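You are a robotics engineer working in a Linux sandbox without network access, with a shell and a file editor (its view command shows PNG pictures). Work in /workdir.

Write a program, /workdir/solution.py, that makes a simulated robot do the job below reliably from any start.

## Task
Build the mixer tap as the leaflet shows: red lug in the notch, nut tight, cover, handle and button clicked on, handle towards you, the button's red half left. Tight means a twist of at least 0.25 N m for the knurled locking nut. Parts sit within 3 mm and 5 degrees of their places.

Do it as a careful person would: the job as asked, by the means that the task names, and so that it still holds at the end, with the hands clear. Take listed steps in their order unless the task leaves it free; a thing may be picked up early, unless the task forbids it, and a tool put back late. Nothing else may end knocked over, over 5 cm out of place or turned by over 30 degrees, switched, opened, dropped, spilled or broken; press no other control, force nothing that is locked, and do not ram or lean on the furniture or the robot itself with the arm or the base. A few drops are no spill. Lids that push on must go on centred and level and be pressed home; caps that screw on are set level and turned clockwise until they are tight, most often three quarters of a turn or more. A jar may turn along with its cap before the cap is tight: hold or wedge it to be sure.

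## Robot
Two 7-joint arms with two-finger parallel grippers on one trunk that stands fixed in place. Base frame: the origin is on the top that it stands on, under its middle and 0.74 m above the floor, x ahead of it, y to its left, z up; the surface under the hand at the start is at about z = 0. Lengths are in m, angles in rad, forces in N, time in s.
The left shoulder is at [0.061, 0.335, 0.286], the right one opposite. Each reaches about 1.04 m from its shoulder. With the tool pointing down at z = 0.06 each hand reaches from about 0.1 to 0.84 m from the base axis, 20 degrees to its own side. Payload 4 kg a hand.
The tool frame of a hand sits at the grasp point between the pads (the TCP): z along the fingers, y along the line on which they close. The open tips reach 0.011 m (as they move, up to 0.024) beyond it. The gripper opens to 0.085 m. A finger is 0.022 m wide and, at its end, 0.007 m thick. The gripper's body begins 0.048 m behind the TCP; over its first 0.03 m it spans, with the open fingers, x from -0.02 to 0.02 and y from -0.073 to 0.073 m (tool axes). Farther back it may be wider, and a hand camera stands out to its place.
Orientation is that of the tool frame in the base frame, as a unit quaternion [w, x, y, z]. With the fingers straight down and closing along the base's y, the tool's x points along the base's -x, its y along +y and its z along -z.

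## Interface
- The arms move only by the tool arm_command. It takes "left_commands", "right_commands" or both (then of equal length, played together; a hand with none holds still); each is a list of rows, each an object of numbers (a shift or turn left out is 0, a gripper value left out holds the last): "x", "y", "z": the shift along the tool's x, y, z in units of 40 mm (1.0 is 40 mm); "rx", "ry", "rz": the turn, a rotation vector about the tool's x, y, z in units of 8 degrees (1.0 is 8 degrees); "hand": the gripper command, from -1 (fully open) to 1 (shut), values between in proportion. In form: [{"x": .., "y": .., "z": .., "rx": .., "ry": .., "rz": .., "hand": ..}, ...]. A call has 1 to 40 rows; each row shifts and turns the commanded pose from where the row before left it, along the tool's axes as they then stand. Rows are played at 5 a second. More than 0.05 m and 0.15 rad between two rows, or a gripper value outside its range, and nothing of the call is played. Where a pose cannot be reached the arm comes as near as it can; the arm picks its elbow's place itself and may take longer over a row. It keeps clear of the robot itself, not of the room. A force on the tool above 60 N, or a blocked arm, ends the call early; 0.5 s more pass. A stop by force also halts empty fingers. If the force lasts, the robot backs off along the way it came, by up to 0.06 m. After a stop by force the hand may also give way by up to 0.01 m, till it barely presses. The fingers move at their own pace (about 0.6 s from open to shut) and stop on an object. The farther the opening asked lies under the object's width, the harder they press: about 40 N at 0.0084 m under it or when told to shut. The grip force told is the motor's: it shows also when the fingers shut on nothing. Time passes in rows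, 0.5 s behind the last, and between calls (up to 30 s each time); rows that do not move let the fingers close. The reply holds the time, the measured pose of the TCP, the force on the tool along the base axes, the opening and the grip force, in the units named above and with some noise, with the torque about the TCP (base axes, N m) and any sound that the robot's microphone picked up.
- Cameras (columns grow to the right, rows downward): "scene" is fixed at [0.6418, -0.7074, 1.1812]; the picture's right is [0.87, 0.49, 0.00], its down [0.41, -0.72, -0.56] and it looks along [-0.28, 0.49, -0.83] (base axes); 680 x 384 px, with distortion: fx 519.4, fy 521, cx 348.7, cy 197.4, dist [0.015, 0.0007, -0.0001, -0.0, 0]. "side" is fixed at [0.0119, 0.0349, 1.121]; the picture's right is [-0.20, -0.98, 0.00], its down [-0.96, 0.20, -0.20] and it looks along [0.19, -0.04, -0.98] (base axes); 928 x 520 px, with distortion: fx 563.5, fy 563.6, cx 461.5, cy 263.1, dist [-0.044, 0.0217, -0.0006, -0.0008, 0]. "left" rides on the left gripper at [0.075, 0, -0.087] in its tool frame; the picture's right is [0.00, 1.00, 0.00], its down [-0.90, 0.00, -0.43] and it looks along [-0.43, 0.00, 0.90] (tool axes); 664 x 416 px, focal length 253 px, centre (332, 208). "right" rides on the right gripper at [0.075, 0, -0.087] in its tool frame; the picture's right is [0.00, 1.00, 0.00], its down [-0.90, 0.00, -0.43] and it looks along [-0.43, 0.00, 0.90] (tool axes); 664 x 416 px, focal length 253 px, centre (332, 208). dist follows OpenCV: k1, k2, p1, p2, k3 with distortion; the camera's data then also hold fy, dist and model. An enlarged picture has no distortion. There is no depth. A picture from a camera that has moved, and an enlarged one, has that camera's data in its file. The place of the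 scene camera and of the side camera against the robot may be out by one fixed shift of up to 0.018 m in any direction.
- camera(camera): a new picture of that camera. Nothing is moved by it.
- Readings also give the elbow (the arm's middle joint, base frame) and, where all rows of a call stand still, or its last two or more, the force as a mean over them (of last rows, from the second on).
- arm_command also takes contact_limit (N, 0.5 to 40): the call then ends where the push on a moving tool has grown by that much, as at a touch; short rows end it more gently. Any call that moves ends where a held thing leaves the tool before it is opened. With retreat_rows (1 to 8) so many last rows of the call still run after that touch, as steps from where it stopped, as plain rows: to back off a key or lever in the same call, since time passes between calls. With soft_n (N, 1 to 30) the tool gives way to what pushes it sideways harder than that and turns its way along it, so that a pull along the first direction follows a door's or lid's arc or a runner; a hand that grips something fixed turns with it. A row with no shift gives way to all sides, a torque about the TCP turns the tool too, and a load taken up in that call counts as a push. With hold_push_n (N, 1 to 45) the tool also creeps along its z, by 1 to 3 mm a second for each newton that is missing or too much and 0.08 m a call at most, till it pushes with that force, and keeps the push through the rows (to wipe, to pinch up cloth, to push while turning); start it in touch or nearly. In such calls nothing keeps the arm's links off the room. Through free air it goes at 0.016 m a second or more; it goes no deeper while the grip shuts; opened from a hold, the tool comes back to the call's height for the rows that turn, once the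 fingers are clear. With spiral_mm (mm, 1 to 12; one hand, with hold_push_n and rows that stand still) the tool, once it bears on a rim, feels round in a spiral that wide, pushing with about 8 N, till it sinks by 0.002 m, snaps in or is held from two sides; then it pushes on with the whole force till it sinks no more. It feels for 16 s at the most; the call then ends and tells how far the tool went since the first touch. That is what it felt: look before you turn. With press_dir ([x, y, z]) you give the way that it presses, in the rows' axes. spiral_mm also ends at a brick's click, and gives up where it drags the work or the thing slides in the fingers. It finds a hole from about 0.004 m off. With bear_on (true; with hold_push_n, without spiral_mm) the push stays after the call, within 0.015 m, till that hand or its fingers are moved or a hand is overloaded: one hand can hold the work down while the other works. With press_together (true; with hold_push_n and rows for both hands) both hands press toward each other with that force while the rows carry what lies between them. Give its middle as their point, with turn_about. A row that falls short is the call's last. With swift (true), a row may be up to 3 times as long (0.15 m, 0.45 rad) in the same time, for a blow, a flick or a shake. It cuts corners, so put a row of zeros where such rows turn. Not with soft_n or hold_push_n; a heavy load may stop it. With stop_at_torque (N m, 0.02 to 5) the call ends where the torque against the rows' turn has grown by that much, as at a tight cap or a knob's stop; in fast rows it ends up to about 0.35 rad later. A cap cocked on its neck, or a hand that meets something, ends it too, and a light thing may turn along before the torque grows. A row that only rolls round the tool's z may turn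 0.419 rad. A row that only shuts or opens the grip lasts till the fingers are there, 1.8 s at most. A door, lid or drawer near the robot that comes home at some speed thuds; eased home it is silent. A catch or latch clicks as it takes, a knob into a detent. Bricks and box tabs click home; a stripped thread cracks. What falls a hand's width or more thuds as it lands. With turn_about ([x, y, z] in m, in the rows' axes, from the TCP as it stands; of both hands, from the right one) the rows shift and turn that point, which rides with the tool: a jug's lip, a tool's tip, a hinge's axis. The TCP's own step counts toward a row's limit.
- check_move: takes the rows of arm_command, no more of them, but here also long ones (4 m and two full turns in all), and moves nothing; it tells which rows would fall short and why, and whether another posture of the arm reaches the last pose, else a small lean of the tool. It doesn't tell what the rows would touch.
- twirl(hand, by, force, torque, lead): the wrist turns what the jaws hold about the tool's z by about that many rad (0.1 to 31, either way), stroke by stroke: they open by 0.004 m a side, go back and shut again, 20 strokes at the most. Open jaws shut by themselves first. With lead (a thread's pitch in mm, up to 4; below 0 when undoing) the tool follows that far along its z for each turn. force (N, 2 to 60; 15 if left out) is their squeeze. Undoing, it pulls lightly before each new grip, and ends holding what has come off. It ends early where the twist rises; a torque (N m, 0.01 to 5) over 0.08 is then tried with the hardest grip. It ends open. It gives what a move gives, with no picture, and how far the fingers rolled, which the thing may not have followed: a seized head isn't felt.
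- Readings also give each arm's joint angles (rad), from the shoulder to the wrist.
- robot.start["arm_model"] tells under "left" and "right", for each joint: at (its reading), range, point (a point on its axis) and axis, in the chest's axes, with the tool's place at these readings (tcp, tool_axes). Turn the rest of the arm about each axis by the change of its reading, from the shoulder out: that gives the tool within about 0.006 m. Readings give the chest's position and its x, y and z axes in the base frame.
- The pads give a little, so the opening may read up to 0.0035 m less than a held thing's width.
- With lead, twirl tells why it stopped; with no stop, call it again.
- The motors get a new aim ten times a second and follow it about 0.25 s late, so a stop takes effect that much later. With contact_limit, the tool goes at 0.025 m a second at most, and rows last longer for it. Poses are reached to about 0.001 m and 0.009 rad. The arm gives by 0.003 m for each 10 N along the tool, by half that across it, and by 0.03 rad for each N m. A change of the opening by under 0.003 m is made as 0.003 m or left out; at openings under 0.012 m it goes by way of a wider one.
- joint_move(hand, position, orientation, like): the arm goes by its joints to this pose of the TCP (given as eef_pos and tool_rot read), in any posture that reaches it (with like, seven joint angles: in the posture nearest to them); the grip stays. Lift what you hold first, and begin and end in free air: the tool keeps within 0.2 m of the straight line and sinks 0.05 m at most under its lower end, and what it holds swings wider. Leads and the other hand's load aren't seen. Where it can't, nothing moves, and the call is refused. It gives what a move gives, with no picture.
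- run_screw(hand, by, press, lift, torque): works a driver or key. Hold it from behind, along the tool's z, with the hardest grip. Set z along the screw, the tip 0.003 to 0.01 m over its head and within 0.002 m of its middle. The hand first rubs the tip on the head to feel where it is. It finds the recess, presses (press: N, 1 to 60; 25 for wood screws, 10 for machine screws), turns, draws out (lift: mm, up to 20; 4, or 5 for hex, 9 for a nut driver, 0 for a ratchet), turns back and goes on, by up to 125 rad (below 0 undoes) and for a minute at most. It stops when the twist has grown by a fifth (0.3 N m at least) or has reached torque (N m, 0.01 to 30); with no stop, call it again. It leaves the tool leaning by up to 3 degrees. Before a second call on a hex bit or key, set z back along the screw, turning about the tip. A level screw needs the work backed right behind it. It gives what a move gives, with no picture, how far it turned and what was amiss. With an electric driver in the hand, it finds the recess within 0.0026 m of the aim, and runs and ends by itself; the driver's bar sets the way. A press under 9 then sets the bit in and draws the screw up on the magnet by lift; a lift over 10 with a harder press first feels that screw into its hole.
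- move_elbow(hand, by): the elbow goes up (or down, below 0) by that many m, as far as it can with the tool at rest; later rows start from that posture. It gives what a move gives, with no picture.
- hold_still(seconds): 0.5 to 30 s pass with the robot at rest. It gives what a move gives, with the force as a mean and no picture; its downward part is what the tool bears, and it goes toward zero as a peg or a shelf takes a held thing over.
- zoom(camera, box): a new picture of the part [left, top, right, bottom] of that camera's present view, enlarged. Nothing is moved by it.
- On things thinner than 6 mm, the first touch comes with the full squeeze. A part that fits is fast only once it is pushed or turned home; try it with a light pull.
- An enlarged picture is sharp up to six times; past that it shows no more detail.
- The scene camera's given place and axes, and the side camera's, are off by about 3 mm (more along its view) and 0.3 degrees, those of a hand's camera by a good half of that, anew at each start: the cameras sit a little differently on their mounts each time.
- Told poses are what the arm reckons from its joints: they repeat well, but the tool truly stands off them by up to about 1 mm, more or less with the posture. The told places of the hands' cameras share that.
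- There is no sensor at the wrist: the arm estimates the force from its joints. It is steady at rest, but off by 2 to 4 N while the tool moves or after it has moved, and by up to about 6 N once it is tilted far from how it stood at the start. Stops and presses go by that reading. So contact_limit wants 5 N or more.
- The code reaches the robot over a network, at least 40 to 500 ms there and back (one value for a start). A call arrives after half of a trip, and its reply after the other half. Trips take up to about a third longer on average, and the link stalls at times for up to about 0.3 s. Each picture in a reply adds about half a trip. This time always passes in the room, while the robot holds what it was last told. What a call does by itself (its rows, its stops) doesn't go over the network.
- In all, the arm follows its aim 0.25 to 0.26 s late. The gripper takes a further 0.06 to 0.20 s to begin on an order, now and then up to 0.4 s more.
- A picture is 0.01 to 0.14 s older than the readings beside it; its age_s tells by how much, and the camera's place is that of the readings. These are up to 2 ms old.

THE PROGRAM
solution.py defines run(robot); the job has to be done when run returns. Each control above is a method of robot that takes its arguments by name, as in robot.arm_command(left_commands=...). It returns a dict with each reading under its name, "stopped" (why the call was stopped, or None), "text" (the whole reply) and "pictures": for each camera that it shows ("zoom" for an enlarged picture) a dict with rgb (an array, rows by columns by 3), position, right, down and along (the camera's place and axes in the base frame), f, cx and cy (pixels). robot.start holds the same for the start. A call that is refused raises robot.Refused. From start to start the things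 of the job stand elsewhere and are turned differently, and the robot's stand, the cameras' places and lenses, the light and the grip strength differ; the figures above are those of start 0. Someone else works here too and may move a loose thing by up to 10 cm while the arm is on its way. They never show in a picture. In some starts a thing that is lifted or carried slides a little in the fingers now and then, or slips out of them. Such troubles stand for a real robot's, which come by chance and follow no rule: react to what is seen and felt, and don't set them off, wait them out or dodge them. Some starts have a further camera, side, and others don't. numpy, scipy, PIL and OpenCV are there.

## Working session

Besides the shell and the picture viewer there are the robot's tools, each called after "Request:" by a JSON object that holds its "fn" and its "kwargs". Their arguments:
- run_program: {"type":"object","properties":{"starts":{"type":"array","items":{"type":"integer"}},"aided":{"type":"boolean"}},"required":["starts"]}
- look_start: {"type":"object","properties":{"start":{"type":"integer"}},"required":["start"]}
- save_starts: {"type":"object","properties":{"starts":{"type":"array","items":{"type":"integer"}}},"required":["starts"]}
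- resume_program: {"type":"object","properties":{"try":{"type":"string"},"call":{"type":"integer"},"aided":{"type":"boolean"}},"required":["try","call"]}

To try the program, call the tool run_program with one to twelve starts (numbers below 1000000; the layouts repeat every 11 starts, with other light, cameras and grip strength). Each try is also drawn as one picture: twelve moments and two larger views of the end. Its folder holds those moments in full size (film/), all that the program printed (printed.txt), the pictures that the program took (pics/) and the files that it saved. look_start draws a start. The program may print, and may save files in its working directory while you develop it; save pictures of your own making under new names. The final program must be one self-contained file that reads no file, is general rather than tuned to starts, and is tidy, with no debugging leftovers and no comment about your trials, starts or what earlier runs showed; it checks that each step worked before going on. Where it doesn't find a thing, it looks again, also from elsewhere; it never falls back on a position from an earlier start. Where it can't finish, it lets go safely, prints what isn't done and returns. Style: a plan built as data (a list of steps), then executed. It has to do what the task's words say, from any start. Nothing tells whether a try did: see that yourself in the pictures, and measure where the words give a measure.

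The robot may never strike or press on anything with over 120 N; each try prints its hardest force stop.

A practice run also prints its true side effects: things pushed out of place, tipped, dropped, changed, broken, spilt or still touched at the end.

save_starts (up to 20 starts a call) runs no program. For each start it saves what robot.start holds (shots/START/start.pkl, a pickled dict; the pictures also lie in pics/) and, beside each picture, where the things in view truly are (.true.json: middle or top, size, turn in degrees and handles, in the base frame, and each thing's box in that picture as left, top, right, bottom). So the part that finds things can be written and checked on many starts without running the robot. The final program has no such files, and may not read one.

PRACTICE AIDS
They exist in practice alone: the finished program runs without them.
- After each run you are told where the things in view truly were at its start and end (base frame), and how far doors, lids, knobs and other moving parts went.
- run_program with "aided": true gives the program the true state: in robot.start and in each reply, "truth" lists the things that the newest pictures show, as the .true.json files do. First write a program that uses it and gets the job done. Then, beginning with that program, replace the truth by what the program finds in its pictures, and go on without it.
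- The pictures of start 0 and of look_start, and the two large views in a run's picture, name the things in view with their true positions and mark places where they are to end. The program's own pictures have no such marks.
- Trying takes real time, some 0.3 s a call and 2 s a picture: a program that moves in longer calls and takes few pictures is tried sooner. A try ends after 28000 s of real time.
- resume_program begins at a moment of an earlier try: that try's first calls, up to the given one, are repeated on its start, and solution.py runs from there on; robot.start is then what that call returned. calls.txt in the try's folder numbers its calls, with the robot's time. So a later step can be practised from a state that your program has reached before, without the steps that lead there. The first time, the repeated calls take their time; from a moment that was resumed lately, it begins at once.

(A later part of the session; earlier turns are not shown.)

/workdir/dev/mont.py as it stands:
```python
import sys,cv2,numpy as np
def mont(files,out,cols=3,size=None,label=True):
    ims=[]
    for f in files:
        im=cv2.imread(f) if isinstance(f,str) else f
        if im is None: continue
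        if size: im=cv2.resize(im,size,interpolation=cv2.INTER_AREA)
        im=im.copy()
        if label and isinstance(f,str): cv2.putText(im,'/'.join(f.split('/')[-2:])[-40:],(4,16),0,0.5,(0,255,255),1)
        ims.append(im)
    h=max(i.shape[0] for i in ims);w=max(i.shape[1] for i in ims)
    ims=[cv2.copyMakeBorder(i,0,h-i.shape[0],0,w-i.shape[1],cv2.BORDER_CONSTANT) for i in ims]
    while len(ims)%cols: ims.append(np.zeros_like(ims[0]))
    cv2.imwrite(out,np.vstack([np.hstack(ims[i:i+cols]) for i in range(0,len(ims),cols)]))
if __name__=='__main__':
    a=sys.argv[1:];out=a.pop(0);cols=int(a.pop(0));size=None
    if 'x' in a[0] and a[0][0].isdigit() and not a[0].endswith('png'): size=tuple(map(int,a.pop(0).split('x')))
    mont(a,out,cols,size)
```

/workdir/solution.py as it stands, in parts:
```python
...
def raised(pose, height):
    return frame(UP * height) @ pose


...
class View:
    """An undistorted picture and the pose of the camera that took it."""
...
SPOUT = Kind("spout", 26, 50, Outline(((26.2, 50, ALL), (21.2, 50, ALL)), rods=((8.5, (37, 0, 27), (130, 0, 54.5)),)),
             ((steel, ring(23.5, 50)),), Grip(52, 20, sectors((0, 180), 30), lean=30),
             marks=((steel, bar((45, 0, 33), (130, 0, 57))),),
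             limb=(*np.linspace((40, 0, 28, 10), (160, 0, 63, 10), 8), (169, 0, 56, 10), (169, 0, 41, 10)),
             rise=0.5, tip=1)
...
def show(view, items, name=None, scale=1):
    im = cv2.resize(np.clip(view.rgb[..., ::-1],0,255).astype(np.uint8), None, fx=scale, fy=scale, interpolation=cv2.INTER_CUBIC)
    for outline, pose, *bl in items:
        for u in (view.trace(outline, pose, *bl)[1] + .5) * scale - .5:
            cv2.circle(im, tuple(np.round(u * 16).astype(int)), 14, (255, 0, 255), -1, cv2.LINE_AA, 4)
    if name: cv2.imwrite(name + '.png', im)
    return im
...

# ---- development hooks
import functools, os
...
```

```bash
cd /workdir && for s in 0 2 5 8 9 10; do echo "## $s"; grep -v "^   #\|^    f\|^  take\|^      \|^  lower\|^  calib\|^  search" runs/027_start$s/printed.txt | cut -c1-120 | sed 's/(call.*//' | tr '\n' ';' | sed 's/  */ /g'; echo; done
```

```text
## 0
=== 0 parts found ;=== 1 tap body measured ;=== 2 gasket on the body ; inspect gasket -0.4 mm 0.0 deg;=== 3 plinth ring on the gasket ; inspect plinth ring 0.4 mm 0.0 deg;=== 4 lower slide ring on ; inspect slide ring 0.5 mm -0.0 deg;=== 5 room made for the spout ;=== 6 spout on ; inspect spout 0.9 mm 6.1 deg; inspect spout 0.5 mm 0.3 deg;=== 7 upper slide ring on ; inspect slide ring 0.8 mm -0.0 deg;=== 8 cartridge in, its red lug in the notch ; inspect cartridge 0.5 mm 0.3 deg;=== 9 nut tight ; inspect nut 6.1 mm -0.0 deg; inspect nut -0.2 mm -0.0 deg;=== 10 dome cover clicked on ; inspect dome cover 0.6 mm -0.0 deg; inspect dome cover -0.2 mm 0.0 deg;=== 11 handle clicked on, towards the robot ;handle clicked on, towards the robot: the part slipped out of the fingers; inspect handle 1.5 mm 0.1 deg; inspect handle -0.2 mm 0.2 deg;=== 12 button clicked on, red half left ; inspect button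 0.7 mm -0.2 deg; inspect button 1.0 mm -0.3 deg;=== 13 hands clear ;The tap is built.;
## 2
=== 0 parts found ;=== 1 tap body measured ;=== 2 gasket on the body ; inspect gasket 79.9 mm -0.0 deg; inspect gasket -0.4 mm -0.0 deg;=== 3 plinth ring on the gasket ; inspect plinth ring 0.2 mm 0.0 deg;=== 4 lower slide ring on ; inspect slide ring -0.1 mm 0.0 deg;=== 5 room made for the spout ;=== 6 spout on ; inspect spout 1.3 mm -1.2 deg;=== 7 upper slide ring on ; inspect slide ring 1.0 mm -0.0 deg;=== 8 cartridge in, its red lug in the notch ; inspect cartridge 0.5 mm -2.2 deg;=== 9 nut tight ; inspect nut 6.0 mm 0.0 deg; inspect nut -0.2 mm -0.0 deg;=== 10 dome cover clicked on ; inspect dome cover 1.2 mm -0.0 deg; inspect dome cover -0.1 mm 0.0 deg;=== 11 handle clicked on, towards the robot ; inspect handle 0.5 mm -0.2 deg; inspect handle -1.6 mm -0.5 deg;=== 12 button clicked on, red half left ; inspect button 0.9 mm 0.1 deg; inspect button 0.3 mm 0.0 deg;=== 13 hands clear ;The tap is built.;
## 5
=== 0 parts found ;=== 1 tap body measured ;=== 2 gasket on the body ; inspect gasket 35.2 mm -0.0 deg;=== 3 plinth ring on the gasket ; inspect plinth ring 0.2 mm -0.0 deg;=== 4 lower slide ring on ; inspect slide ring 0.7 mm 0.0 deg;=== 5 room made for the spout ;=== 6 spout on ; inspect spout 1.9 mm -0.1 deg;=== 7 upper slide ring on ; inspect slide ring 1.2 mm -0.0 deg;=== 8 cartridge in, its red lug in the notch ; inspect cartridge 1.4 mm 2.1 deg;=== 9 nut tight ; inspect nut 6.1 mm 0.0 deg; inspect nut -0.1 mm -0.0 deg;=== 10 dome cover clicked on ; inspect dome cover 1.3 mm 0.0 deg; inspect dome cover -0.1 mm 0.0 deg;=== 11 handle clicked on, towards the robot ; inspect handle 1.2 mm -0.6 deg; inspect handle -0.1 mm -0.7 deg;=== 12 button clicked on, red half left ;button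 clicked on, red half left: the button isn't clear to see in the fingers;button clicked on, red half left: the button isn't clear to see in the fingers; inspect button -0.1 mm 0.4 deg; inspect button -1.1 mm 0.4 deg;=== 13 hands clear ;The tap is built.;
## 8
=== 0 parts found ;=== 1 tap body measured ;=== 2 gasket on the body ; inspect gasket 78.5 mm -0.0 deg; inspect gasket -0.7 mm 0.0 deg;=== 3 plinth ring on the gasket ; inspect plinth ring 0.4 mm -0.0 deg;=== 4 lower slide ring on ; inspect slide ring 1.1 mm 0.0 deg;=== 5 room made for the spout ;=== 6 spout on ; inspect spout -0.6 mm 1.0 deg;=== 7 upper slide ring on ; inspect slide ring 1.5 mm 0.0 deg;=== 8 cartridge in, its red lug in the notch ; inspect cartridge 0.4 mm -0.1 deg;=== 9 nut tight ; inspect nut 5.8 mm -0.0 deg; inspect nut -0.2 mm -0.0 deg;=== 10 dome cover clicked on ; inspect dome cover 1.3 mm -0.0 deg; inspect dome cover 0.0 mm -0.0 deg;=== 11 handle clicked on, towards the robot ; inspect handle 2.4 mm 0.6 deg; inspect handle -0.1 mm 0.0 deg;=== 12 button clicked on, red half left ; inspect button -0.2 mm -0.1 deg; inspect button -0.5 mm -0.3 deg;=== 13 hands clear ;The tap is built.;
## 9
=== 0 parts found ;=== 1 tap body measured ;=== 2 gasket on the body ; inspect gasket -0.3 mm -0.0 deg;=== 3 plinth ring on the gasket ; inspect plinth ring 0.3 mm 0.0 deg;=== 4 lower slide ring on ; inspect slide ring 0.7 mm -0.0 deg;=== 5 room made for the spout ;=== 6 spout on ; inspect spout 0.9 mm -0.7 deg;=== 7 upper slide ring on ;upper slide ring on: the slide ring doesn't go on;upper slide ring on: the slide ring doesn't go on; inspect slide ring 0.9 mm -0.0 deg;=== 8 cartridge in, its red lug in the notch ; inspect cartridge -0.2 mm 1.4 deg;=== 9 nut tight ; inspect nut 6.1 mm -0.0 deg; inspect nut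 -0.3 mm -0.0 deg;=== 10 dome cover clicked on ; inspect dome cover 1.3 mm -0.0 deg; inspect dome cover -0.0 mm -0.0 deg;=== 11 handle clicked on, towards the robot ; inspect handle 1.7 mm 0.4 deg; inspect handle 1.4 mm 0.3 deg;=== 12 button clicked on, red half left ; inspect button 1.5 mm -0.2 deg; inspect button 0.1 mm -0.5 deg;=== 13 hands clear ;The tap is built.;
## 10
=== 0 parts found ;=== 1 tap body measured ;=== 2 gasket on the body ;gasket on the body: the gasket isn't clear to see in the fingers;gasket on the body: the gasket isn't clear to see in the fingers; inspect gasket -0.5 mm 0.0 deg;=== 3 plinth ring on the gasket ; inspect plinth ring 0.6 mm 0.0 deg;=== 4 lower slide ring on ; inspect slide ring 0.1 mm -0.0 deg;=== 5 room made for the spout ;=== 6 spout on ;spout on: the part slipped out of the fingers; inspect spout 1.1 mm -0.9 deg;=== 7 upper slide ring on ; inspect slide ring 0.8 mm 0.0 deg;=== 8 cartridge in, its red lug in the notch ; inspect cartridge 1.1 mm -0.2 deg;=== 9 nut tight ;nut tight: the part slipped out of the fingers; inspect nut 5.8 mm 0.0 deg; inspect nut -0.2 mm -0.0 deg;=== 10 dome cover clicked on ; inspect dome cover 1.2 mm 0.0 deg; inspect dome cover -0.3 mm 0.0 deg;=== 11 handle clicked on, towards the robot ; inspect handle 1.1 mm 0.5 deg; inspect handle 1.4 mm -0.8 deg;=== 12 button clicked on, red half left ; inspect button 1.5 mm 0.9 deg; inspect button 0.0 mm -0.2 deg;=== 13 hands clear ;The tap is built.;
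```

```bash
cd /workdir && sed -n '/=== 2 /,/isn.t on the tap/p' runs/027_start6/printed.txt | cut -c1-220; python3 dev/mont.py my/m.png 3 runs/027_start6/f014*.jpg runs/027_start6/f01[5-9]*.jpg runs/027_start6/f020*.jpg
```

```text
=== 2 gasket on the body (call 63, t 119, real 127)
   #64 t122 r arm_c2  p[252.5 -50.  290.3] F[ 0.3 -0.7 -0.6] w85.1 
   #65 t127 l joint0  p[342.4 433.1 369.4] F[-1.2 -1.2  0.5] w85.1 
   #67 t130 r joint0  p[192.  171.2 289.9] F[ 0.  -0.8 -0.4] w85.1 
  take right cost 0.21 yaw 85 lean 0 swivel -0.00
   #68 t132 r arm_c1 [0.6] p[192.3 170.9 290.2] F[ 0.  -0.7 -0.4] w16.8 
   #69 t134 r arm_c6  p[192.5 170.7 108. ] F[ 0.4 -1.   0.8] w16.8 
    f011_lying_gasket q 0.00 xyz [166.11 172.17  -0.08] head -109.7 z [-0.  0.] | d [-3.4 -0.2  0.1] 0.0deg
    f012_lying_gasket q 0.78 xyz [168.13 175.33  13.4 ] head 68.2 z [ 0. -0.] | d [-1.4  3.  -0.4] 177.9deg
   #71 t137 r arm_c4  p[191.1 172.5  45.5] F[ 1.6  0.  -0.5] w16.8 
    f013_still_gasket q 0.67 d [-0.3 -0.  -0.3]
   #73 t140 r arm_c6 {'contact_limit': 6} p[191.1 172.5  38.4] F[ 1.6 -0.1  0. ] w16.8 stopped in row 6 (right hand): TOUCH
   #74 t142 r arm_c1 [1.0] p[191.1 172.7  38.7] F[1.5 0.5 0. ] w8.9 
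   #75 t144 r arm_c5  p[191.2 172.9  73.3] F[-0.3 -0.1 -0.3] w8.9 
   #76 t146 r arm_c9  p[191.3 171.9 290.3] F[ 0.5 -0.8 -1.1] w8.9 
   #78 t150 r joint0  p[277.7 -49.9 290.8] F[ 0.2 -0.1 -0.3] w8.9 
  take right cost 0.04 yaw 91 lean 0 swivel -0.00
   #79 t152 r arm_c6  p[277.1 -49.6 160. ] F[-0.2 -0.5 -0.7] w8.9 
    f014_gripped_gasket q 0.69 xyz [253.17 -49.33 134.54] head -105.0 z [-0.   0.1] | d [-0.8  0.4 -0.1] 0.0deg
   #81 t154 r arm_c1  p[278.3 -50.  147.9] F[-0.5 -0.6  0. ] w8.9 
   #82 t157 r arm_c8 {'contact_limit': 6} p[278.2 -49.9 142.3] F[-0.3 -0.8  0.7] w8.9 stopped in row 8 (right hand): TOUCH
  lower to 115.5 -> 117.2
   #83 t159 r arm_c1 [0.6] p[278.  -49.8 142.2] F[-0.1 -0.6 -0.2] w17.5 
   #84 t160 r arm_c2  p[278.3 -49.7 167.8] F[ 1.   0.2 -0.1] w17.5 
   #85 t162 r arm_c1 [-1.0] p[278.4 -49.7 167.8] F[ 0.5  0.1 -0.2] w84.8 
    f015_seated_gasket q 0.26 xyz [255.04 -49.71 100.54] head -179.5 z [-5.9 -6.7] | d [ 0.6 -0.4 70.9] 8.9deg
   #87 t166 r arm_c5  p[277.7 -50.  290.7] F[-0.9  0.  -1.2] w84.8 
   #89 t170 r joint0  p[254.5 -49.1 290.1] F[ 0.5 -0.4  0.6] w84.8 
  take right cost 0.06 yaw 150 lean 0 swivel -0.00
   #90 t171 r arm_c1 [-1.0] p[254.5 -48.9 290. ] F[ 0.5 -0.3  0.5] w84.8 
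   #91 t173 r arm_c3  p[254.4 -49.  198.9] F[ 0.5 -1.  -0.1] w84.8 
   #92 t174 r arm_c1  p[254.4 -50.  178.2] F[-0.5 -1.2  0.3] w84.8 
   #93 t175 r arm_c1  p[254.5 -49.4 179.2] F[-0.5 -1.2 -0.3] w84.8 
    f016_seated_gasket q 0.61 xyz [254.45 -49.71 103.89] head -180.0 z [-14.8  -0.8] | d [-0.  -0.4 74.2] 15.0deg
  inspect gasket 74.2 mm -0.0 deg
   #95 t179 r arm_c5  p[253.7 -49.1 290.4] F[-0.1  0.4 -1. ] w84.8 
   #97 t180 r joint0  p[253.7 -49.1 290. ] F[ 0.   0.2 -1. ] w84.8 
  take right cost 0.02 yaw 150 lean 0 swivel -0.00
   #98 t182 r arm_c1 [-0.06] p[254.  -49.3 290. ] F[-0.1  0.6 -1.2] w44.9 
   #99 t184 r arm_c4  p[254.6 -50.  161.3] F[ 0.6 -0.2  0.4] w44.9 
   #100 t185 r arm_c1  p[255.7 -48.3 142.5] F[1.6 0.4 1.1] w45.2 
   #101 t186 r arm_c1  p[254.7 -48.3 142.3] F[1.7 2.6 2.1] w45.2 
   #102 t188 r arm_c1  p[254.7 -48.2 142.2] F[1.8 2.6 2.1] w45.2 
   #103 t191 r arm_c40 {'contact_limit': 15} p[256.  -46.9 134.2] F[-0.2  0.6  1.2] w45.9 stopped in row 13 (right hand): TOUCH
   #104 t193 r arm_c2  p[255.7 -47.  168.6] F[ 0.5 -1.3 -0.8] w44.9 stopped in row 2 (right hand): the held thing left the tool; the commanded pose is now the measured one
   #105 t194 r arm_c1 [-1.0] p[255.7 -46.9 168.6] F[ 0.8 -1.3 -0.9] w84.8 
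    f017_seated_gasket q 0.53 xyz [255.12 -50.29  99.3 ] head -179.8 z [-10.2  -2. ] | d [ 0.7 -1.  69.7] 10.5deg
  inspect gasket 69.7 mm -0.0 deg
   #107 t198 r arm_c5  p[255.7 -47.5 290.5] F[ 0.6  0.1 -0.6] w84.8 
   #109 t202 r joint0  p[254.4 -48.9 289.6] F[1.2 0.7 0.4] w84.8 
  take right cost 0.06 yaw 90 lean 0 swivel -0.00
   #110 t204 r arm_c1 [-1.0] p[254.4 -48.9 289.6] F[1.1 0.6 0.4] w84.8 
   #111 t205 r arm_c3  p[254.  -49.7 198.5] F[ 0.3 -0.1 -0.3] w84.8 
   #112 t206 r arm_c1  p[254.3 -49.2 178.7] F[-0.3 -0.4 -0.1] w84.8 
    f018_seated_gasket q 0.32 xyz [254.02 -49.91 100.19] head 179.4 z [-8.  -5.8] | d [-0.4 -0.6 70.5] 10.0deg
   #114 t210 r arm_c5  p[254.1 -49.6 290.6] F[-0.3 -0.2 -1. ] w84.8 
   #116 t215 r joint0  p[254.2 -49.6 289.9] F[-0.2 -0.4  0.2] w84.8 
  take right cost 0.06 yaw 30 lean 0 swivel -0.00
   #117 t216 r arm_c1 [-1.0] p[254.2 -49.6 289.9] F[-0.2 -0.4  0.2] w84.8 
   #118 t218 r arm_c3  p[253.9 -49.5 198.3] F[-0.2  0.2 -0.3] w84.8 
   #119 t219 r arm_c1  p[254.2 -48.9 178.5] F[ 0.7 -1.  -1.9] w84.8 
    f019_seated_gasket q 0.19 xyz [253.63 -50.1   28.37] head -179.7 z [-0.  -0.1] | d [-0.8 -0.8 -1.3] 0.1deg
   #121 t222 r arm_c5  p[253.9 -49.3 290.8] F[-0.2  0.2  0.3] w84.8 
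   #123 t227 r joint0  p[254.4 -49.6 289.9] F[-0.2 -0.7 -0.5] w84.8 
  take right cost 0.06 yaw -30 lean 0 swivel -0.00
   #124 t228 r arm_c1 [-1.0] p[254.4 -49.6 289.8] F[-0.2 -0.7 -0.4] w84.8 
   #125 t230 r arm_c3  p[254.  -49.9 198.7] F[0.6 0.1 0. ] w84.8 
   #126 t231 r arm_c1  p[254.4 -49.4 178.2] F[-0.3 -0.6  0. ] w84.8 
    f020_seated_gasket q 0.19 xyz [253.75 -48.36  28.71] head 179.7 z [0. 0.] | d [-0.7  0.9 -0.9] 0.6deg
gasket on the body: the gasket isn't on the tap
```

View /workdir/my/m.png

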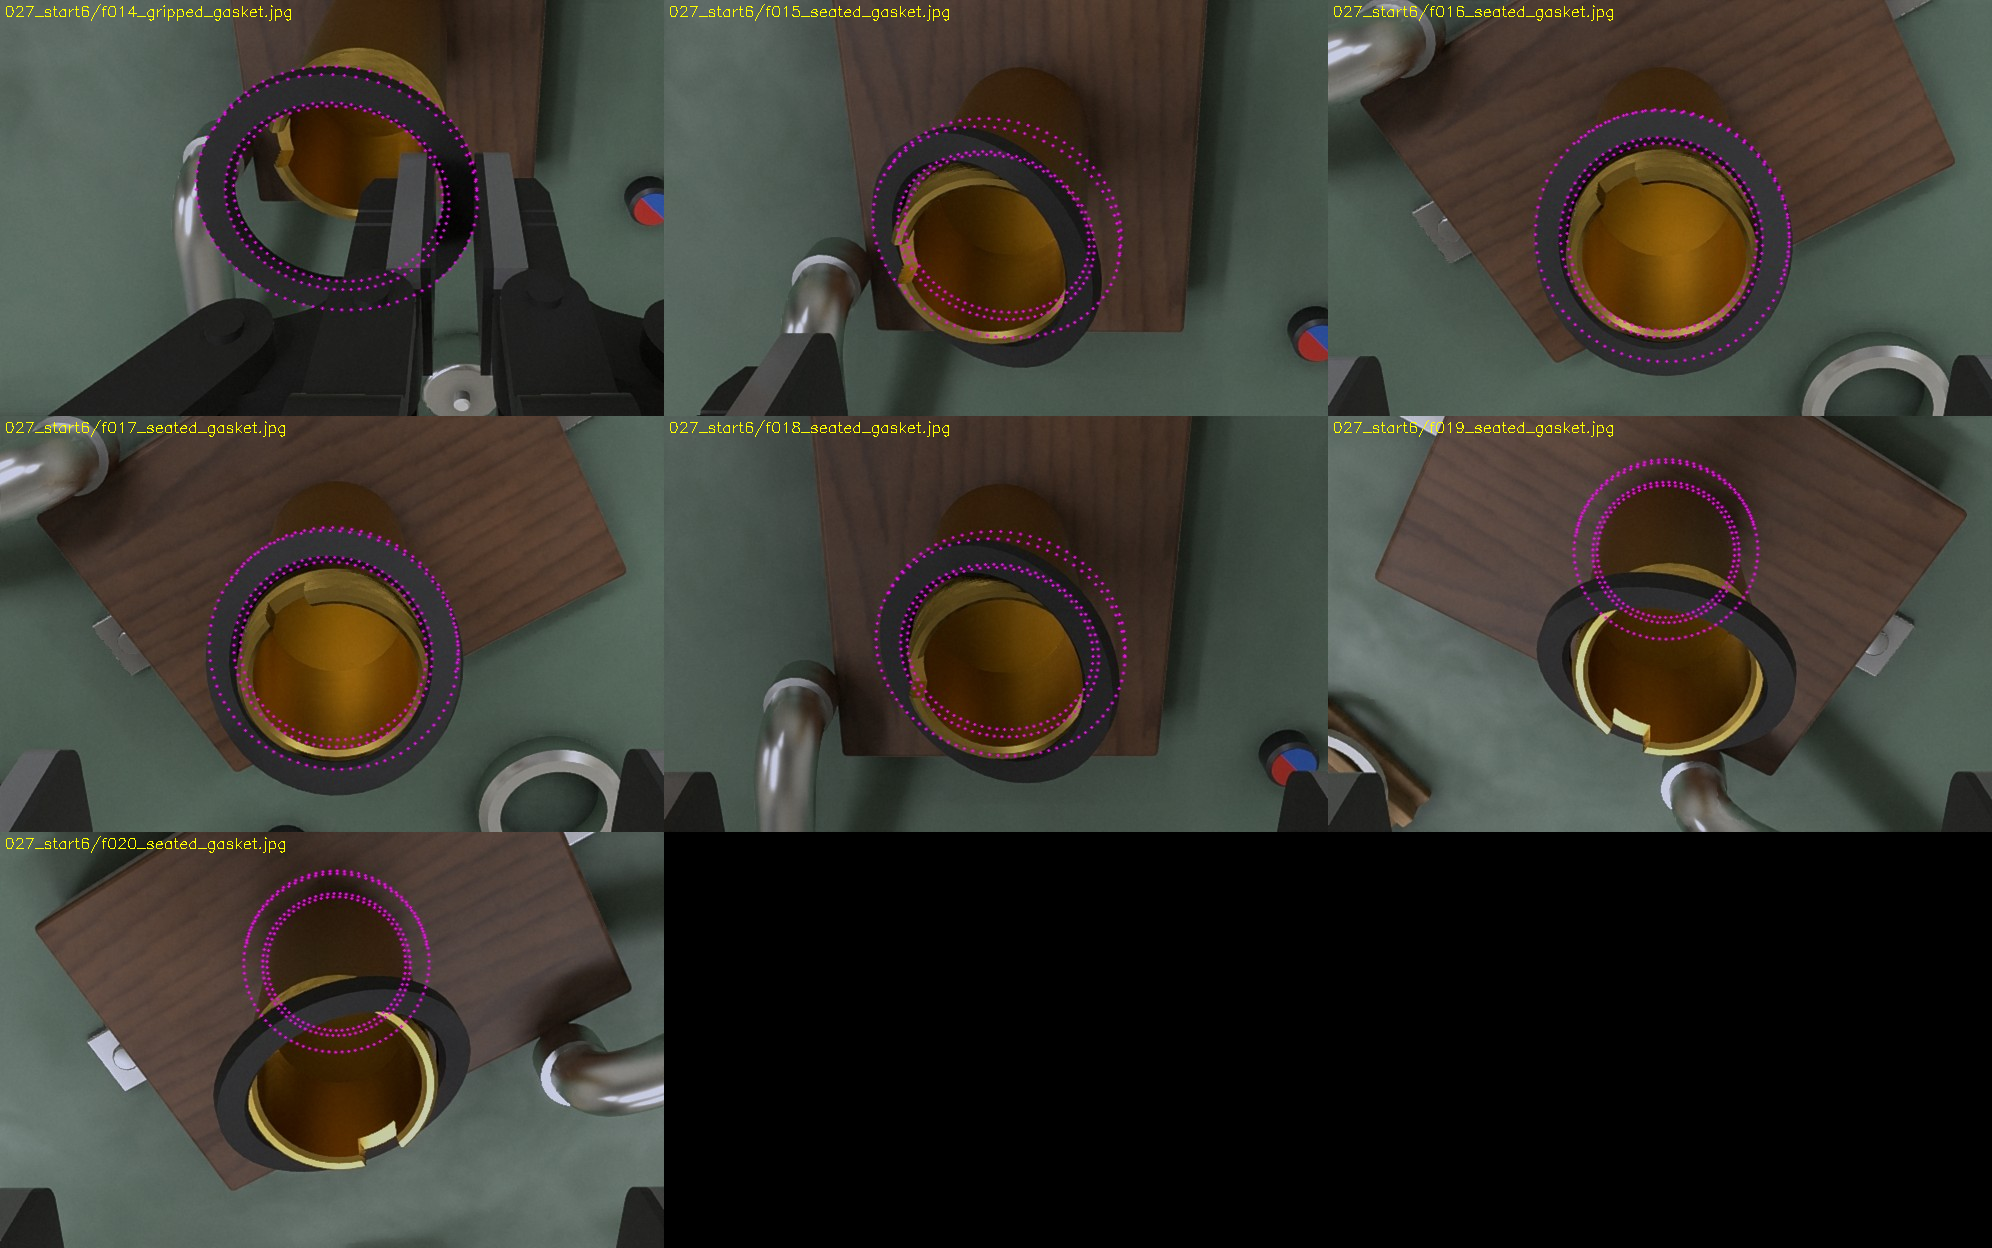

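```bash
cd /workdir && sed -n '/=== 7 /,/=== 13/p' runs/027_start7/printed.txt | cut -c1-200 | grep -v "^    f" | head -130; ls runs/027_start7 runs/027_start7/film
```

```text
=== 7 upper slide ring on (call 170, t 270, real 181)
   #171 t272 r arm_c5  p[181.2  97.5 291.6] F[ 0.3 -0.8 -2. ] w67.8 
   #173 t280 r joint0  p[366.1 232.  289.3] F[-0.6 -0.4 -0.4] w67.8 
  take right cost 1.09 yaw 48 lean 0 swivel -0.00
   #174 t281 r arm_c1 [-0.6] p[366.  232.1 289.7] F[-0.6 -0.5 -0.4] w67.8 
   #175 t283 r arm_c6  p[365.7 232.   98.1] F[-0.6  0.  -0.4] w67.8 
   #177 t284 r arm_c3  p[359.2 235.   42.4] F[-1.2  0.7 -0.6] w67.8 
   #179 t286 r arm_c4 {'contact_limit': 6} p[359.5 235.5  28.2] F[-1.3  0.1  0.7] w67.8 
   #180 t287 r arm_c1 [0.06] p[359.6 235.6  28.5] F[-1.6  0.1  1.1] w51.5 
   #181 t289 r arm_c5  p[359.2 235.3  63.3] F[-1.3 -1.1 -1.1] w51.5 
   #182 t292 r arm_c10  p[358.6 235.2 290.4] F[-0.1  0.6 -0.9] w51.5 
   #184 t295 r joint0  p[179.9 103.1 290. ] F[ 1.2  0.3 -0.7] w51.5 
  take right cost 0.07 yaw 30 lean 0 swivel -0.00
   #185 t297 r arm_c6  p[179.8 102.  149.2] F[-0.3 -0.2 -0.3] w51.5 
   #187 t299 r arm_c1  p[180.  102.9 137.8] F[0.1 1.8 0.3] w51.5 
   #188 t301 r arm_c7 {'contact_limit': 7} p[180.3 102.5 123.6] F[-0.3  0.6 -1.8] w51.5 
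  lower to 109.0 -> 108.9
   #189 t302 r arm_c1 [-0.6] p[180.2 102.5 123.6] F[-0.3  0.5 -1.7] w68.5 
   #190 t303 r arm_c2  p[180.1 102.8 168.7] F[ 1.3  0.9 -1.1] w68.5 
  inspect slide ring 1.0 mm -0.0 deg
=== 8 cartridge in, its red lug in the notch (call 191, t 303, real 195)
   #192 t305 r arm_c5  p[180.  102.6 290.9] F[ 1.9  0.7 -2.2] w68.5 
   #194 t314 r joint0  p[446.4 138.2 289.5] F[-1.  -0.1  0. ] w68.5 
  take right cost 0.48 yaw 160 lean 0 swivel -0.00
   #195 t316 r arm_c1 [0.41] p[446.4 138.2 289.5] F[-0.9 -0.1 -0.1] w25.3 
   #196 t317 r arm_c4  p[446.7 137.9 151.7] F[-0.5 -0.5 -1.1] w25.3 
   #198 t319 r arm_c3  p[445.7 137.7 100.2] F[ 0.5 -0.4  0.8] w25.3 
   #200 t321 r arm_c5 {'contact_limit': 6} p[445.5 138.4  81. ] F[ 0.5  0.5 -0.7] w25.3 
   #201 t322 r arm_c1 [1.0] p[445.3 138.2  81.2] F[ 0.5  0.4 -0.7] w9.3 
   #202 t323 r arm_c5  p[445.3 138.2 116.6] F[ 0.9  0.6 -2.6] w9.3 
   #203 t325 r arm_c7  p[444.7 138.  289.7] F[-0.4  0.1 -0.8] w9.3 
   #205 t328 r joint0  p[179.5 102.5 290.6] F[-0.6 -0.3  0.4] w9.3 
  take right cost 0.04 yaw -135 lean 0 swivel -0.00
   #206 t330 r arm_c3  p[180.2 102.6 215.5] F[-2.   1.  -1.8] w9.3 
   #208 t331 r arm_c1  p[179.4 102.5 204. ] F[-0.6  0.1 -0.2] w9.3 
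   #209 t333 r arm_c9 {'contact_limit': 7} p[179.7 102.6 187.2] F[ 0.6  0.1 -2.1] w9.3 
  lower to 106.0 -> 105.9
   #210 t335 r arm_c4  p[180.  103.3 172.7] F[ 0.3  0.2 -0.2] w9.0 
   #211 t337 r arm_c8 {'contact_limit': 8} p[179.8 102.7 161.3] F[-1.2 -1.6  6. ] w9.0 
  lower to 77.0 -> 80.0
   #212 t339 r arm_c1 [0.41] p[179.8 102.6 161.2] F[-0.8  0.  -0.1] w25.0 
   #213 t340 r arm_c2  p[179.9 102.7 201.7] F[ 0.3  0.7 -1.1] w25.0 
   #214 t341 r arm_c1 [-1.0] p[180.  102.7 201.7] F[ 0.2  0.6 -0.8] w85.1 
  inspect cartridge 0.2 mm 1.6 deg
=== 9 nut tight (call 215, t 341, real 208)
   #217 t345 l joint0  p[346.2 354.7 290.1] F[0.4 1.7 1. ] w84.8 
  take left cost 1.03 yaw -0 lean 10 swivel 0.00
   #218 t347 l arm_c1 [-0.54] p[346.3 354.8 290.1] F[0.4 1.7 1. ] w65.9 
   #219 t349 l arm_c6  p[346.2 354.9  93.8] F[ 0.7 -0.1  2.2] w65.9 
   #221 t350 l arm_c3  p[335.3 355.2  41.5] F[ 1.4  0.9 -0.1] w65.9 
   #223 t352 l arm_c5 {'contact_limit': 6} p[331.7 354.8  25.5] F[1.4 1.2 0.1] w65.9 
   #224 t353 l arm_c1 [0.12] p[333.1 355.1  25.6] F[1.6 1.2 0. ] w48.3 
   #225 t355 l arm_c5  p[332.6 354.7  60.6] F[ 0.6  1.3 -1.3] w48.3 
   #226 t358 l arm_c10  p[332.1 355.1 291.2] F[0.2 0.7 0.5] w48.3 
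   #227 t359 r arm_c4  p[180.  102.1 290.1] F[-0.7 -0.8 -1.2] w85.1 
   #228 t362 r joint0  p[  20.  -104.4  370.3] F[-0.5  0.9 -0.4] w85.1 
   #230 t366 l joint0  p[182.6  99.  289.7] F[ 0.7  0.5 -0.3] w48.3 
  take left cost 0.11 yaw -60 lean 10 swivel 0.00
   #231 t367 l arm_c5  p[182.6  99.5 182.5] F[-0.3  0.9  0.4] w48.3 
   #233 t368 l arm_c1  p[182.   99.  170.1] F[0.3 1.8 0.6] w48.3 
   #234 t373 l arm_c18 {'contact_limit': 7} p[182.4  98.8 139.6] F[ 1.2 -0.9  0.9] w48.3 stopped in row 18 (left hand): TOUCH
  lower to 110.0 -> 114.4
   #235 t374 l arm_c1 [-0.54] p[182.4  98.8 139.6] F[ 1.1 -0.5  0.4] w65.6 
   #236 t375 l arm_c2  p[182.2  99.  173.2] F[0.7 1.  0.4] w65.6 
  inspect nut 6.1 mm -0.0 deg
   #238 t377 l arm_c5  p[182.4  99.3 290.6] F[0.7 0.8 0.2] w65.6 
   #239 t381 l joint0  p[360.5 329.9 370.1] F[0.8 0.6 0.1] w65.6 
   #241 t384 r joint0  p[180.6 102.7 289.7] F[-1.4 -0.3 -1.5] w85.1 
  take right cost 0.55 yaw 180 lean 0 swivel -0.00
   #242 t385 r arm_c1 [-0.54] p[180.3 102.6 289.7] F[-1.6 -0.3 -1.3] w66.6 
   #243 t386 r arm_c4  p[179.9 103.2 153.9] F[ 0.2 -0.1  0.6] w66.6 
   #244 t387 r arm_c1  p[179.8 102.4 133.9] F[ 0.7  0.6 -0.1] w66.6 
   #245 t450 r twirl0 {'by': 15, 'lead': 1.5, 'torque': 0.45} p[180.  102.5 129.8] F[-0.8  0.8 -1.5] w71.7 fingers rolled: 14.992 strokes: 6
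   #246 t506 r twirl0 {'by': 15, 'lead': 1.5, 'torque': 0.45} p[180.1 102.3 126.8] F[0.7 1.1 0. ] w71.7 fingers rolled: 10.193 strokes: 6 stopped: the twist at the wrist rose to the torque asked for
   #247 t508 r arm_c2  p[180.1 102.1 173.3] F[-0.3  0.3 -1.6] w71.7 
  inspect nut -0.3 mm 0.0 deg
=== 10 dome cover clicked on (call 248, t 508, real 278)
   #249 t510 r arm_c5  p[180.4 101.6 290.5] F[-1.   0.4 -2.2] w71.7 
   #250 t514 r joint0  p[ 230.1 -330.   370.2] F[ 1.6 -0.7 -0.9] w71.7 
   #252 t519 l joint0  p[  59.7 -185.1  289.7] F[0.5 1.  0.1] w65.6 
  take left cost 0.95 yaw 150 lean 8 swivel 0.00
   #253 t520 l arm_c1 [-0.73] p[  59.9 -185.1  290. ] F[0.6 1.  0.2] w73.6 
   #254 t522 l arm_c6  p[  60.1 -185.4   92.8] F[ 1.3  1.6 -0.2] w73.6 
   #256 t524 l arm_c3  p[  65.4 -186.2   49.2] F[ 0.7  0.9 -0.9] w73.6 
   #258 t526 l arm_c7 {'contact_limit': 6} p[  69.4 -188.    23.5] F[1.3 1.7 0.3] w73.6 
   #259 t527 l arm_c1 [-0.07] p[  69.3 -188.2   24. ] F[1.4 1.9 1.1] w57.0 
   #260 t529 l arm_c5  p[  69.2 -188.6   59.1] F[ 0.1  1.5 -0.9] w57.0 
   #261 t532 l arm_c10  p[  68.6 -187.8  290.3] F[ 1.7  0.8 -0.1] w57.0 
   #263 t538 l joint0  p[180.9 100.8 290.2] F[0.7 0.7 0.3] w57.0 
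  take left cost 0.30 yaw -75 lean 8 swivel 0.00
   #264 t540 l arm_c5  p[179.9 101.2 175.6] F[0.7 1.6 0.4] w57.0 
   #266 t541 l arm_c1  p[180.9  99.4 163.7] F[1.5 0.5 0. ] w57.0 
   #267 t545 l arm_c18 {'contact_limit': 7} p[180.8  99.  133.4] F[0.7 0.6 0.8] w57.0 stopped in row 18 (left hand): TOUCH
  lower to 106.0 -> 109.5
   #268 t547 l arm_c1 [-0.73] p[180.8  99.  133.3] F[0.8 0.5 0. ] w73.9 
   #269 t548 l arm_c2  p[180.9  98.7 182.5] F[ 0.2  0.7 -1.1] w73.9 
  inspect dome cover 1.3 mm -0.0 deg
   #271 t550 l arm_c5  p[181.4  99.2 290.3] F[0.3 0.9 0.4] w73.9 
   #273 t551 l joint0  p[180.8 104.  290.6] F[1.2 0.7 0.2] w73.9 
  take left cost 0.47 yaw -60 lean 0 swivel 0.00
   #274 t553 l arm_c1 [0.2] p[180.1 103.7 289.6] F[0.8 0.  0.4] w33.9 
   #275 t554 l arm_c4  p[180.2 103.7 183.2] F[-0.3  0.   0.9] w33.9 
   #276 t555 l arm_c1  p[180.4 103.4 163.1] F[ 0.7  0.4 -0.2] w33.9 
   #277 t560 l arm_c27 {'contact_limit': 38} p[180.3 103.1 154.8] F[-0.7  0.   4.7] w34.6 heard: snap stopped in row 23 (left hand): TOUCH
   #278 t561 l arm_c2  p[179.8 103.8 181.7] F[ 1.5  0.6 -0.4] w34.6 
   #279 t563 l arm_c1 [-1.0] p[179.9 103.6 181.4] F[ 1.4  0.7 -0.4] w84.8 
  inspect dome cover -0.0 mm 0.0 deg
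=== 11 handle clicked on, towards the robot (call 280, t 563, real 295)
   #281 t565 l arm_c5  p[179.7 103.5 289.5] F[ 0.6  0.7 -0.1] w84.8 
   #282 t568 l joint0  p[342.  227.8 369.6] F[ 0.4  0.  -0.1] w84.8 
   #284 t572 r joint0  p[230.2 -48.9 289.5] F[ 1.1  0.7 -1.3] w71.7 
  take right cost 0.72 yaw 90 lean 10 swivel -0.00
   #285 t574 r arm_c1 [-0.32] p[230.3 -49.  289.5] F[ 0.9  0.8 -1.3] w55.7 
   #286 t575 r arm_c6  p[230.5 -48.6  96.4] F[ 0.2  0.3 -0.2] w55.7 
   #288 t577 r arm_c3  p[229.5 -53.1  55.9] F[-0.1  0.   0.3] w55.7 
   #290 t580 r arm_c8 {'contact_limit': 6} p[229.4 -58.1  27.6] F[-0.2  0.6 -0.1] w55.7 
   #291 t581 r arm_c1 [0.34] p[229.4 -58.   27.7] F[-0.4  0.6  0. ] w40.0 
   #292 t582 r arm_c5  p[230.  -57.5  62.6] F[-0.8  0.3 -2. ] w40.0 
   #293 t585 r arm_c10  p[229.3 -58.  290.1] F[-0.2  0.3 -2. ] w40.0 
   #295 t588 r joint0  p[176.2 104.5 289.2] F[ 0.2  0.  -2.4] w40.0 
  take right cost 0.06 yaw 150 lean 10 swivel -0.00
   #296 t589 r arm_c4  p[176.4 104.4 196. ] F[ 0.5  0.  -1.4] w40.0 
   #298 t591 r arm_c1  p[176.7 105.4 184.7] F[ 0.   0.2 -0.8] w40.0 
   #299 t593 r arm_c12 {'contact_limit': 7} p[176.6 105.4 176. ] F[ 0.   0.5 -0.8] w40.0 stopped in row 7 (right hand): TOUCH
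  lower to 133.5 -> 148.2
   #300 t600 r arm_c2 {'hold_push_n': 7, 'spiral_mm': 4, 'press_dir': [0.16574030723920882, -0.006090363060867618, 0.98615062644306]} p[177.  103.9 164.8] F[-0.3  0.7 -0.1] w40.0 the right tool went s
   #301 t602 r arm_c1 [-0.32] p[177.  103.9 164.7] F[-0.3  0.5 -1. ] w56.0 
   #302 t603 r arm_c2  p[177.4 103.3 213.7] F[-1.   1.5 -0.2] w56.0 
  inspect handle 0.1 mm -0.3 deg
   #304 t605 r arm_c4  p[177.  103.9 290.5] F[-0.6 -0.7 -0.8] w56.0 
runs/027_start7:
calls.txt
f001_sighted_tap.jpg
f001_sighted_tap.pkl
f002_sighted_tap.jpg
f002_sighted_tap.pkl
f003_sighted_tap.jpg
f003_sighted_tap.pkl
f004_sighted_tap.jpg
f004_sighted_tap.pkl
f005_sighted_tap.jpg
f005_sighted_tap.pkl
f006_sighted_tap.jpg
f006_sighted_tap.pkl
f007_sighted_tap.jpg
f007_sighted_tap.pkl
f008_sighted_tap.jpg
f008_sighted_tap.pkl
f009_sighted_tap.jpg
f009_sighted_tap.pkl
f010_sighted_tap.jpg
f010_sighted_tap.pkl
f011_lying_gasket.jpg
f011_lying_gasket.pkl
f012_lying_gasket.jpg
f012_lying_gasket.pkl
f013_still_gasket.jpg
f014_gripped_gasket.jpg
f014_gripped_gasket.pkl
f015_seated_gasket.jpg
f015_seated_gasket.pkl
f016_seated_gasket.jpg
f016_seated_gasket.pkl
f017_lying_plinth.jpg
f017_lying_plinth.pkl
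f018_still_plinth.jpg
f019_gripped_plinth.jpg
f019_gripped_plinth.pkl
f020_seated_plinth.jpg
f020_seated_plinth.pkl
f021_lying_slide.jpg
f021_lying_slide.pkl
f022_lying_slide.jpg
f022_lying_slide.pkl
f023_still_slide.jpg
f024_gripped_slide.jpg
f024_gripped_slide.pkl
f025_seated_slide.jpg
f025_seated_slide.pkl
f026_lying_spout.jpg
f026_lying_spout.pkl
f027_lying_spout.jpg
f027_lying_spout.pkl
f028_still_spout.jpg
f029_gripped_spout.jpg
f029_gripped_spout.pkl
f030_seated_spout.jpg
f030_seated_spout.pkl
f031_lying_slide.jpg
f031_lying_slide.pkl
f032_lying_slide.jpg
f032_lying_slide.pkl
f033_still_slide.jpg
f034_gripped_slide.jpg
f034_gripped_slide.pkl
f035_seated_slide.jpg
f035_seated_slide.pkl
f036_lying_cartridge.jpg
f036_lying_cartridge.pkl
f037_still_cartridge.jpg
f038_gripped_cartridge.jpg
f038_gripped_cartridge.pkl
f039_seated_cartridge.jpg
f039_seated_cartridge.pkl
f040_lying_nut.jpg
f040_lying_nut.pkl
f041_still_nut.jpg
f042_gripped_nut.jpg
f042_gripped_nut.pkl
f043_seated_nut.jpg
f043_seated_nut.pkl
f044_seated_nut.jpg
f044_seated_nut.pkl
f045_lying_dome.jpg
f045_lying_dome.pkl
f046_still_dome.jpg
f047_gripped_dome.jpg
f047_gripped_dome.pkl
f048_seated_dome.jpg
f048_seated_dome.pkl
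f049_seated_dome.jpg
f049_seated_dome.pkl
f050_lying_handle.jpg
f050_lying_handle.pkl
f051_still_handle.jpg
f052_gripped_handle.jpg
f052_gripped_handle.pkl
f053_seated_handle.jpg
f053_seated_handle.pkl
f054_seated_handle.jpg
f054_seated_handle.pkl
f055_lying_button.jpg
f055_lying_button.pkl
f056_still_button.jpg
f057_gripped_button.jpg
f057_gripped_button.pkl
f058_seated_button.jpg
f058_seated_button.pkl
f059_seated_button.jpg
f059_seated_button.pkl
film
film.png
pics
printed.txt
solution.py
state0.pkl
state1.pkl
state10.pkl
state11.pkl
state12.pkl
state13.pkl
state2.pkl
state3.pkl
state4.pkl
state5.pkl
state6.pkl
state7.pkl
state8.pkl
state9.pkl

runs/027_start7/film:
00_0s.png
01_41s.png
02_71s.png
03_93s.png
04_120s.png
05_151s.png
06_192s.png
07_244s.png
08_303s.png
09_377s.png
10_568s.png
11_670s.png
```

View /workdir/runs/027_start7/film.png

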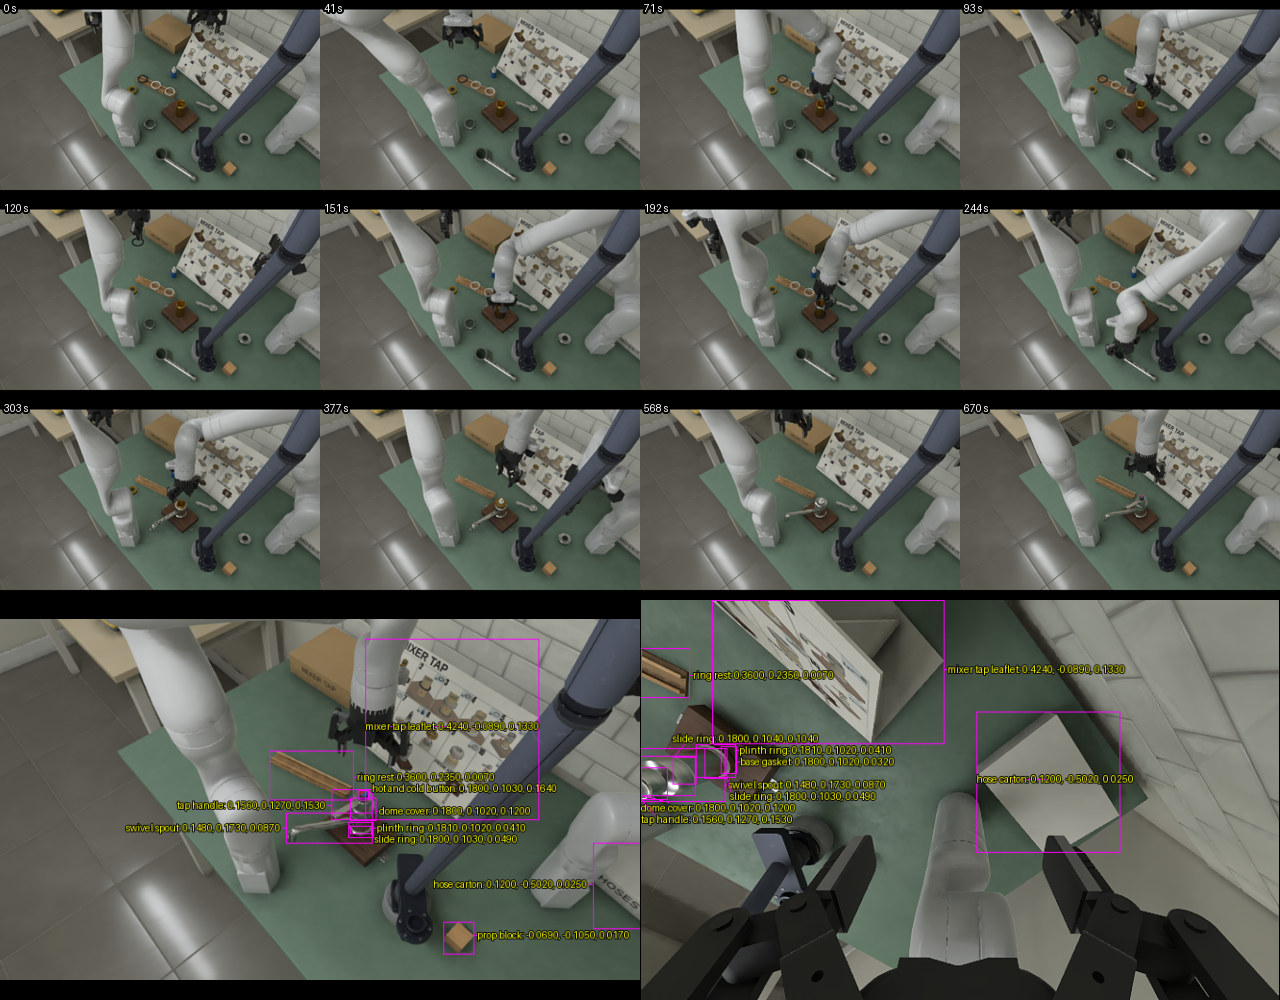

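```bash
cd /workdir && python3 - <<'EOF'
import pickle,sys,numpy as np,cv2,glob
sys.path.insert(0,'.')
exec(open('solution.py').read().split('# ---- development hooks')[0])
st=pickle.load(__import__('gzip').open('runs/027_start7/state13.pkl'))
tap=st['tap']
ims=[]
for n in (35,39,42,43,44,47,48,49,52):
    f=glob.glob(f'runs/027_start7/f{n:03d}*.pkl')[0];d=pickle.load(open(f,'rb'))
    v=View(d['rgb'].astype(np.float32),d['pose'],d['f'],d['centre'])
    im=show(v,[(SPOUT.outline,raised(tap,0.0515))]);cv2.putText(im,f.split('/')[-1],(5,20),0,0.6,(0,255,255),1);ims.append(im)
h=min(i.shape[0] for i in ims);w=min(i.shape[1] for i in ims)
cv2.imwrite('my/m.png',np.vstack([np.hstack([i[:h,:w] for i in ims[k:k+3]]) for k in (0,3,6)]))
EOF
```

```text
(no output)
```

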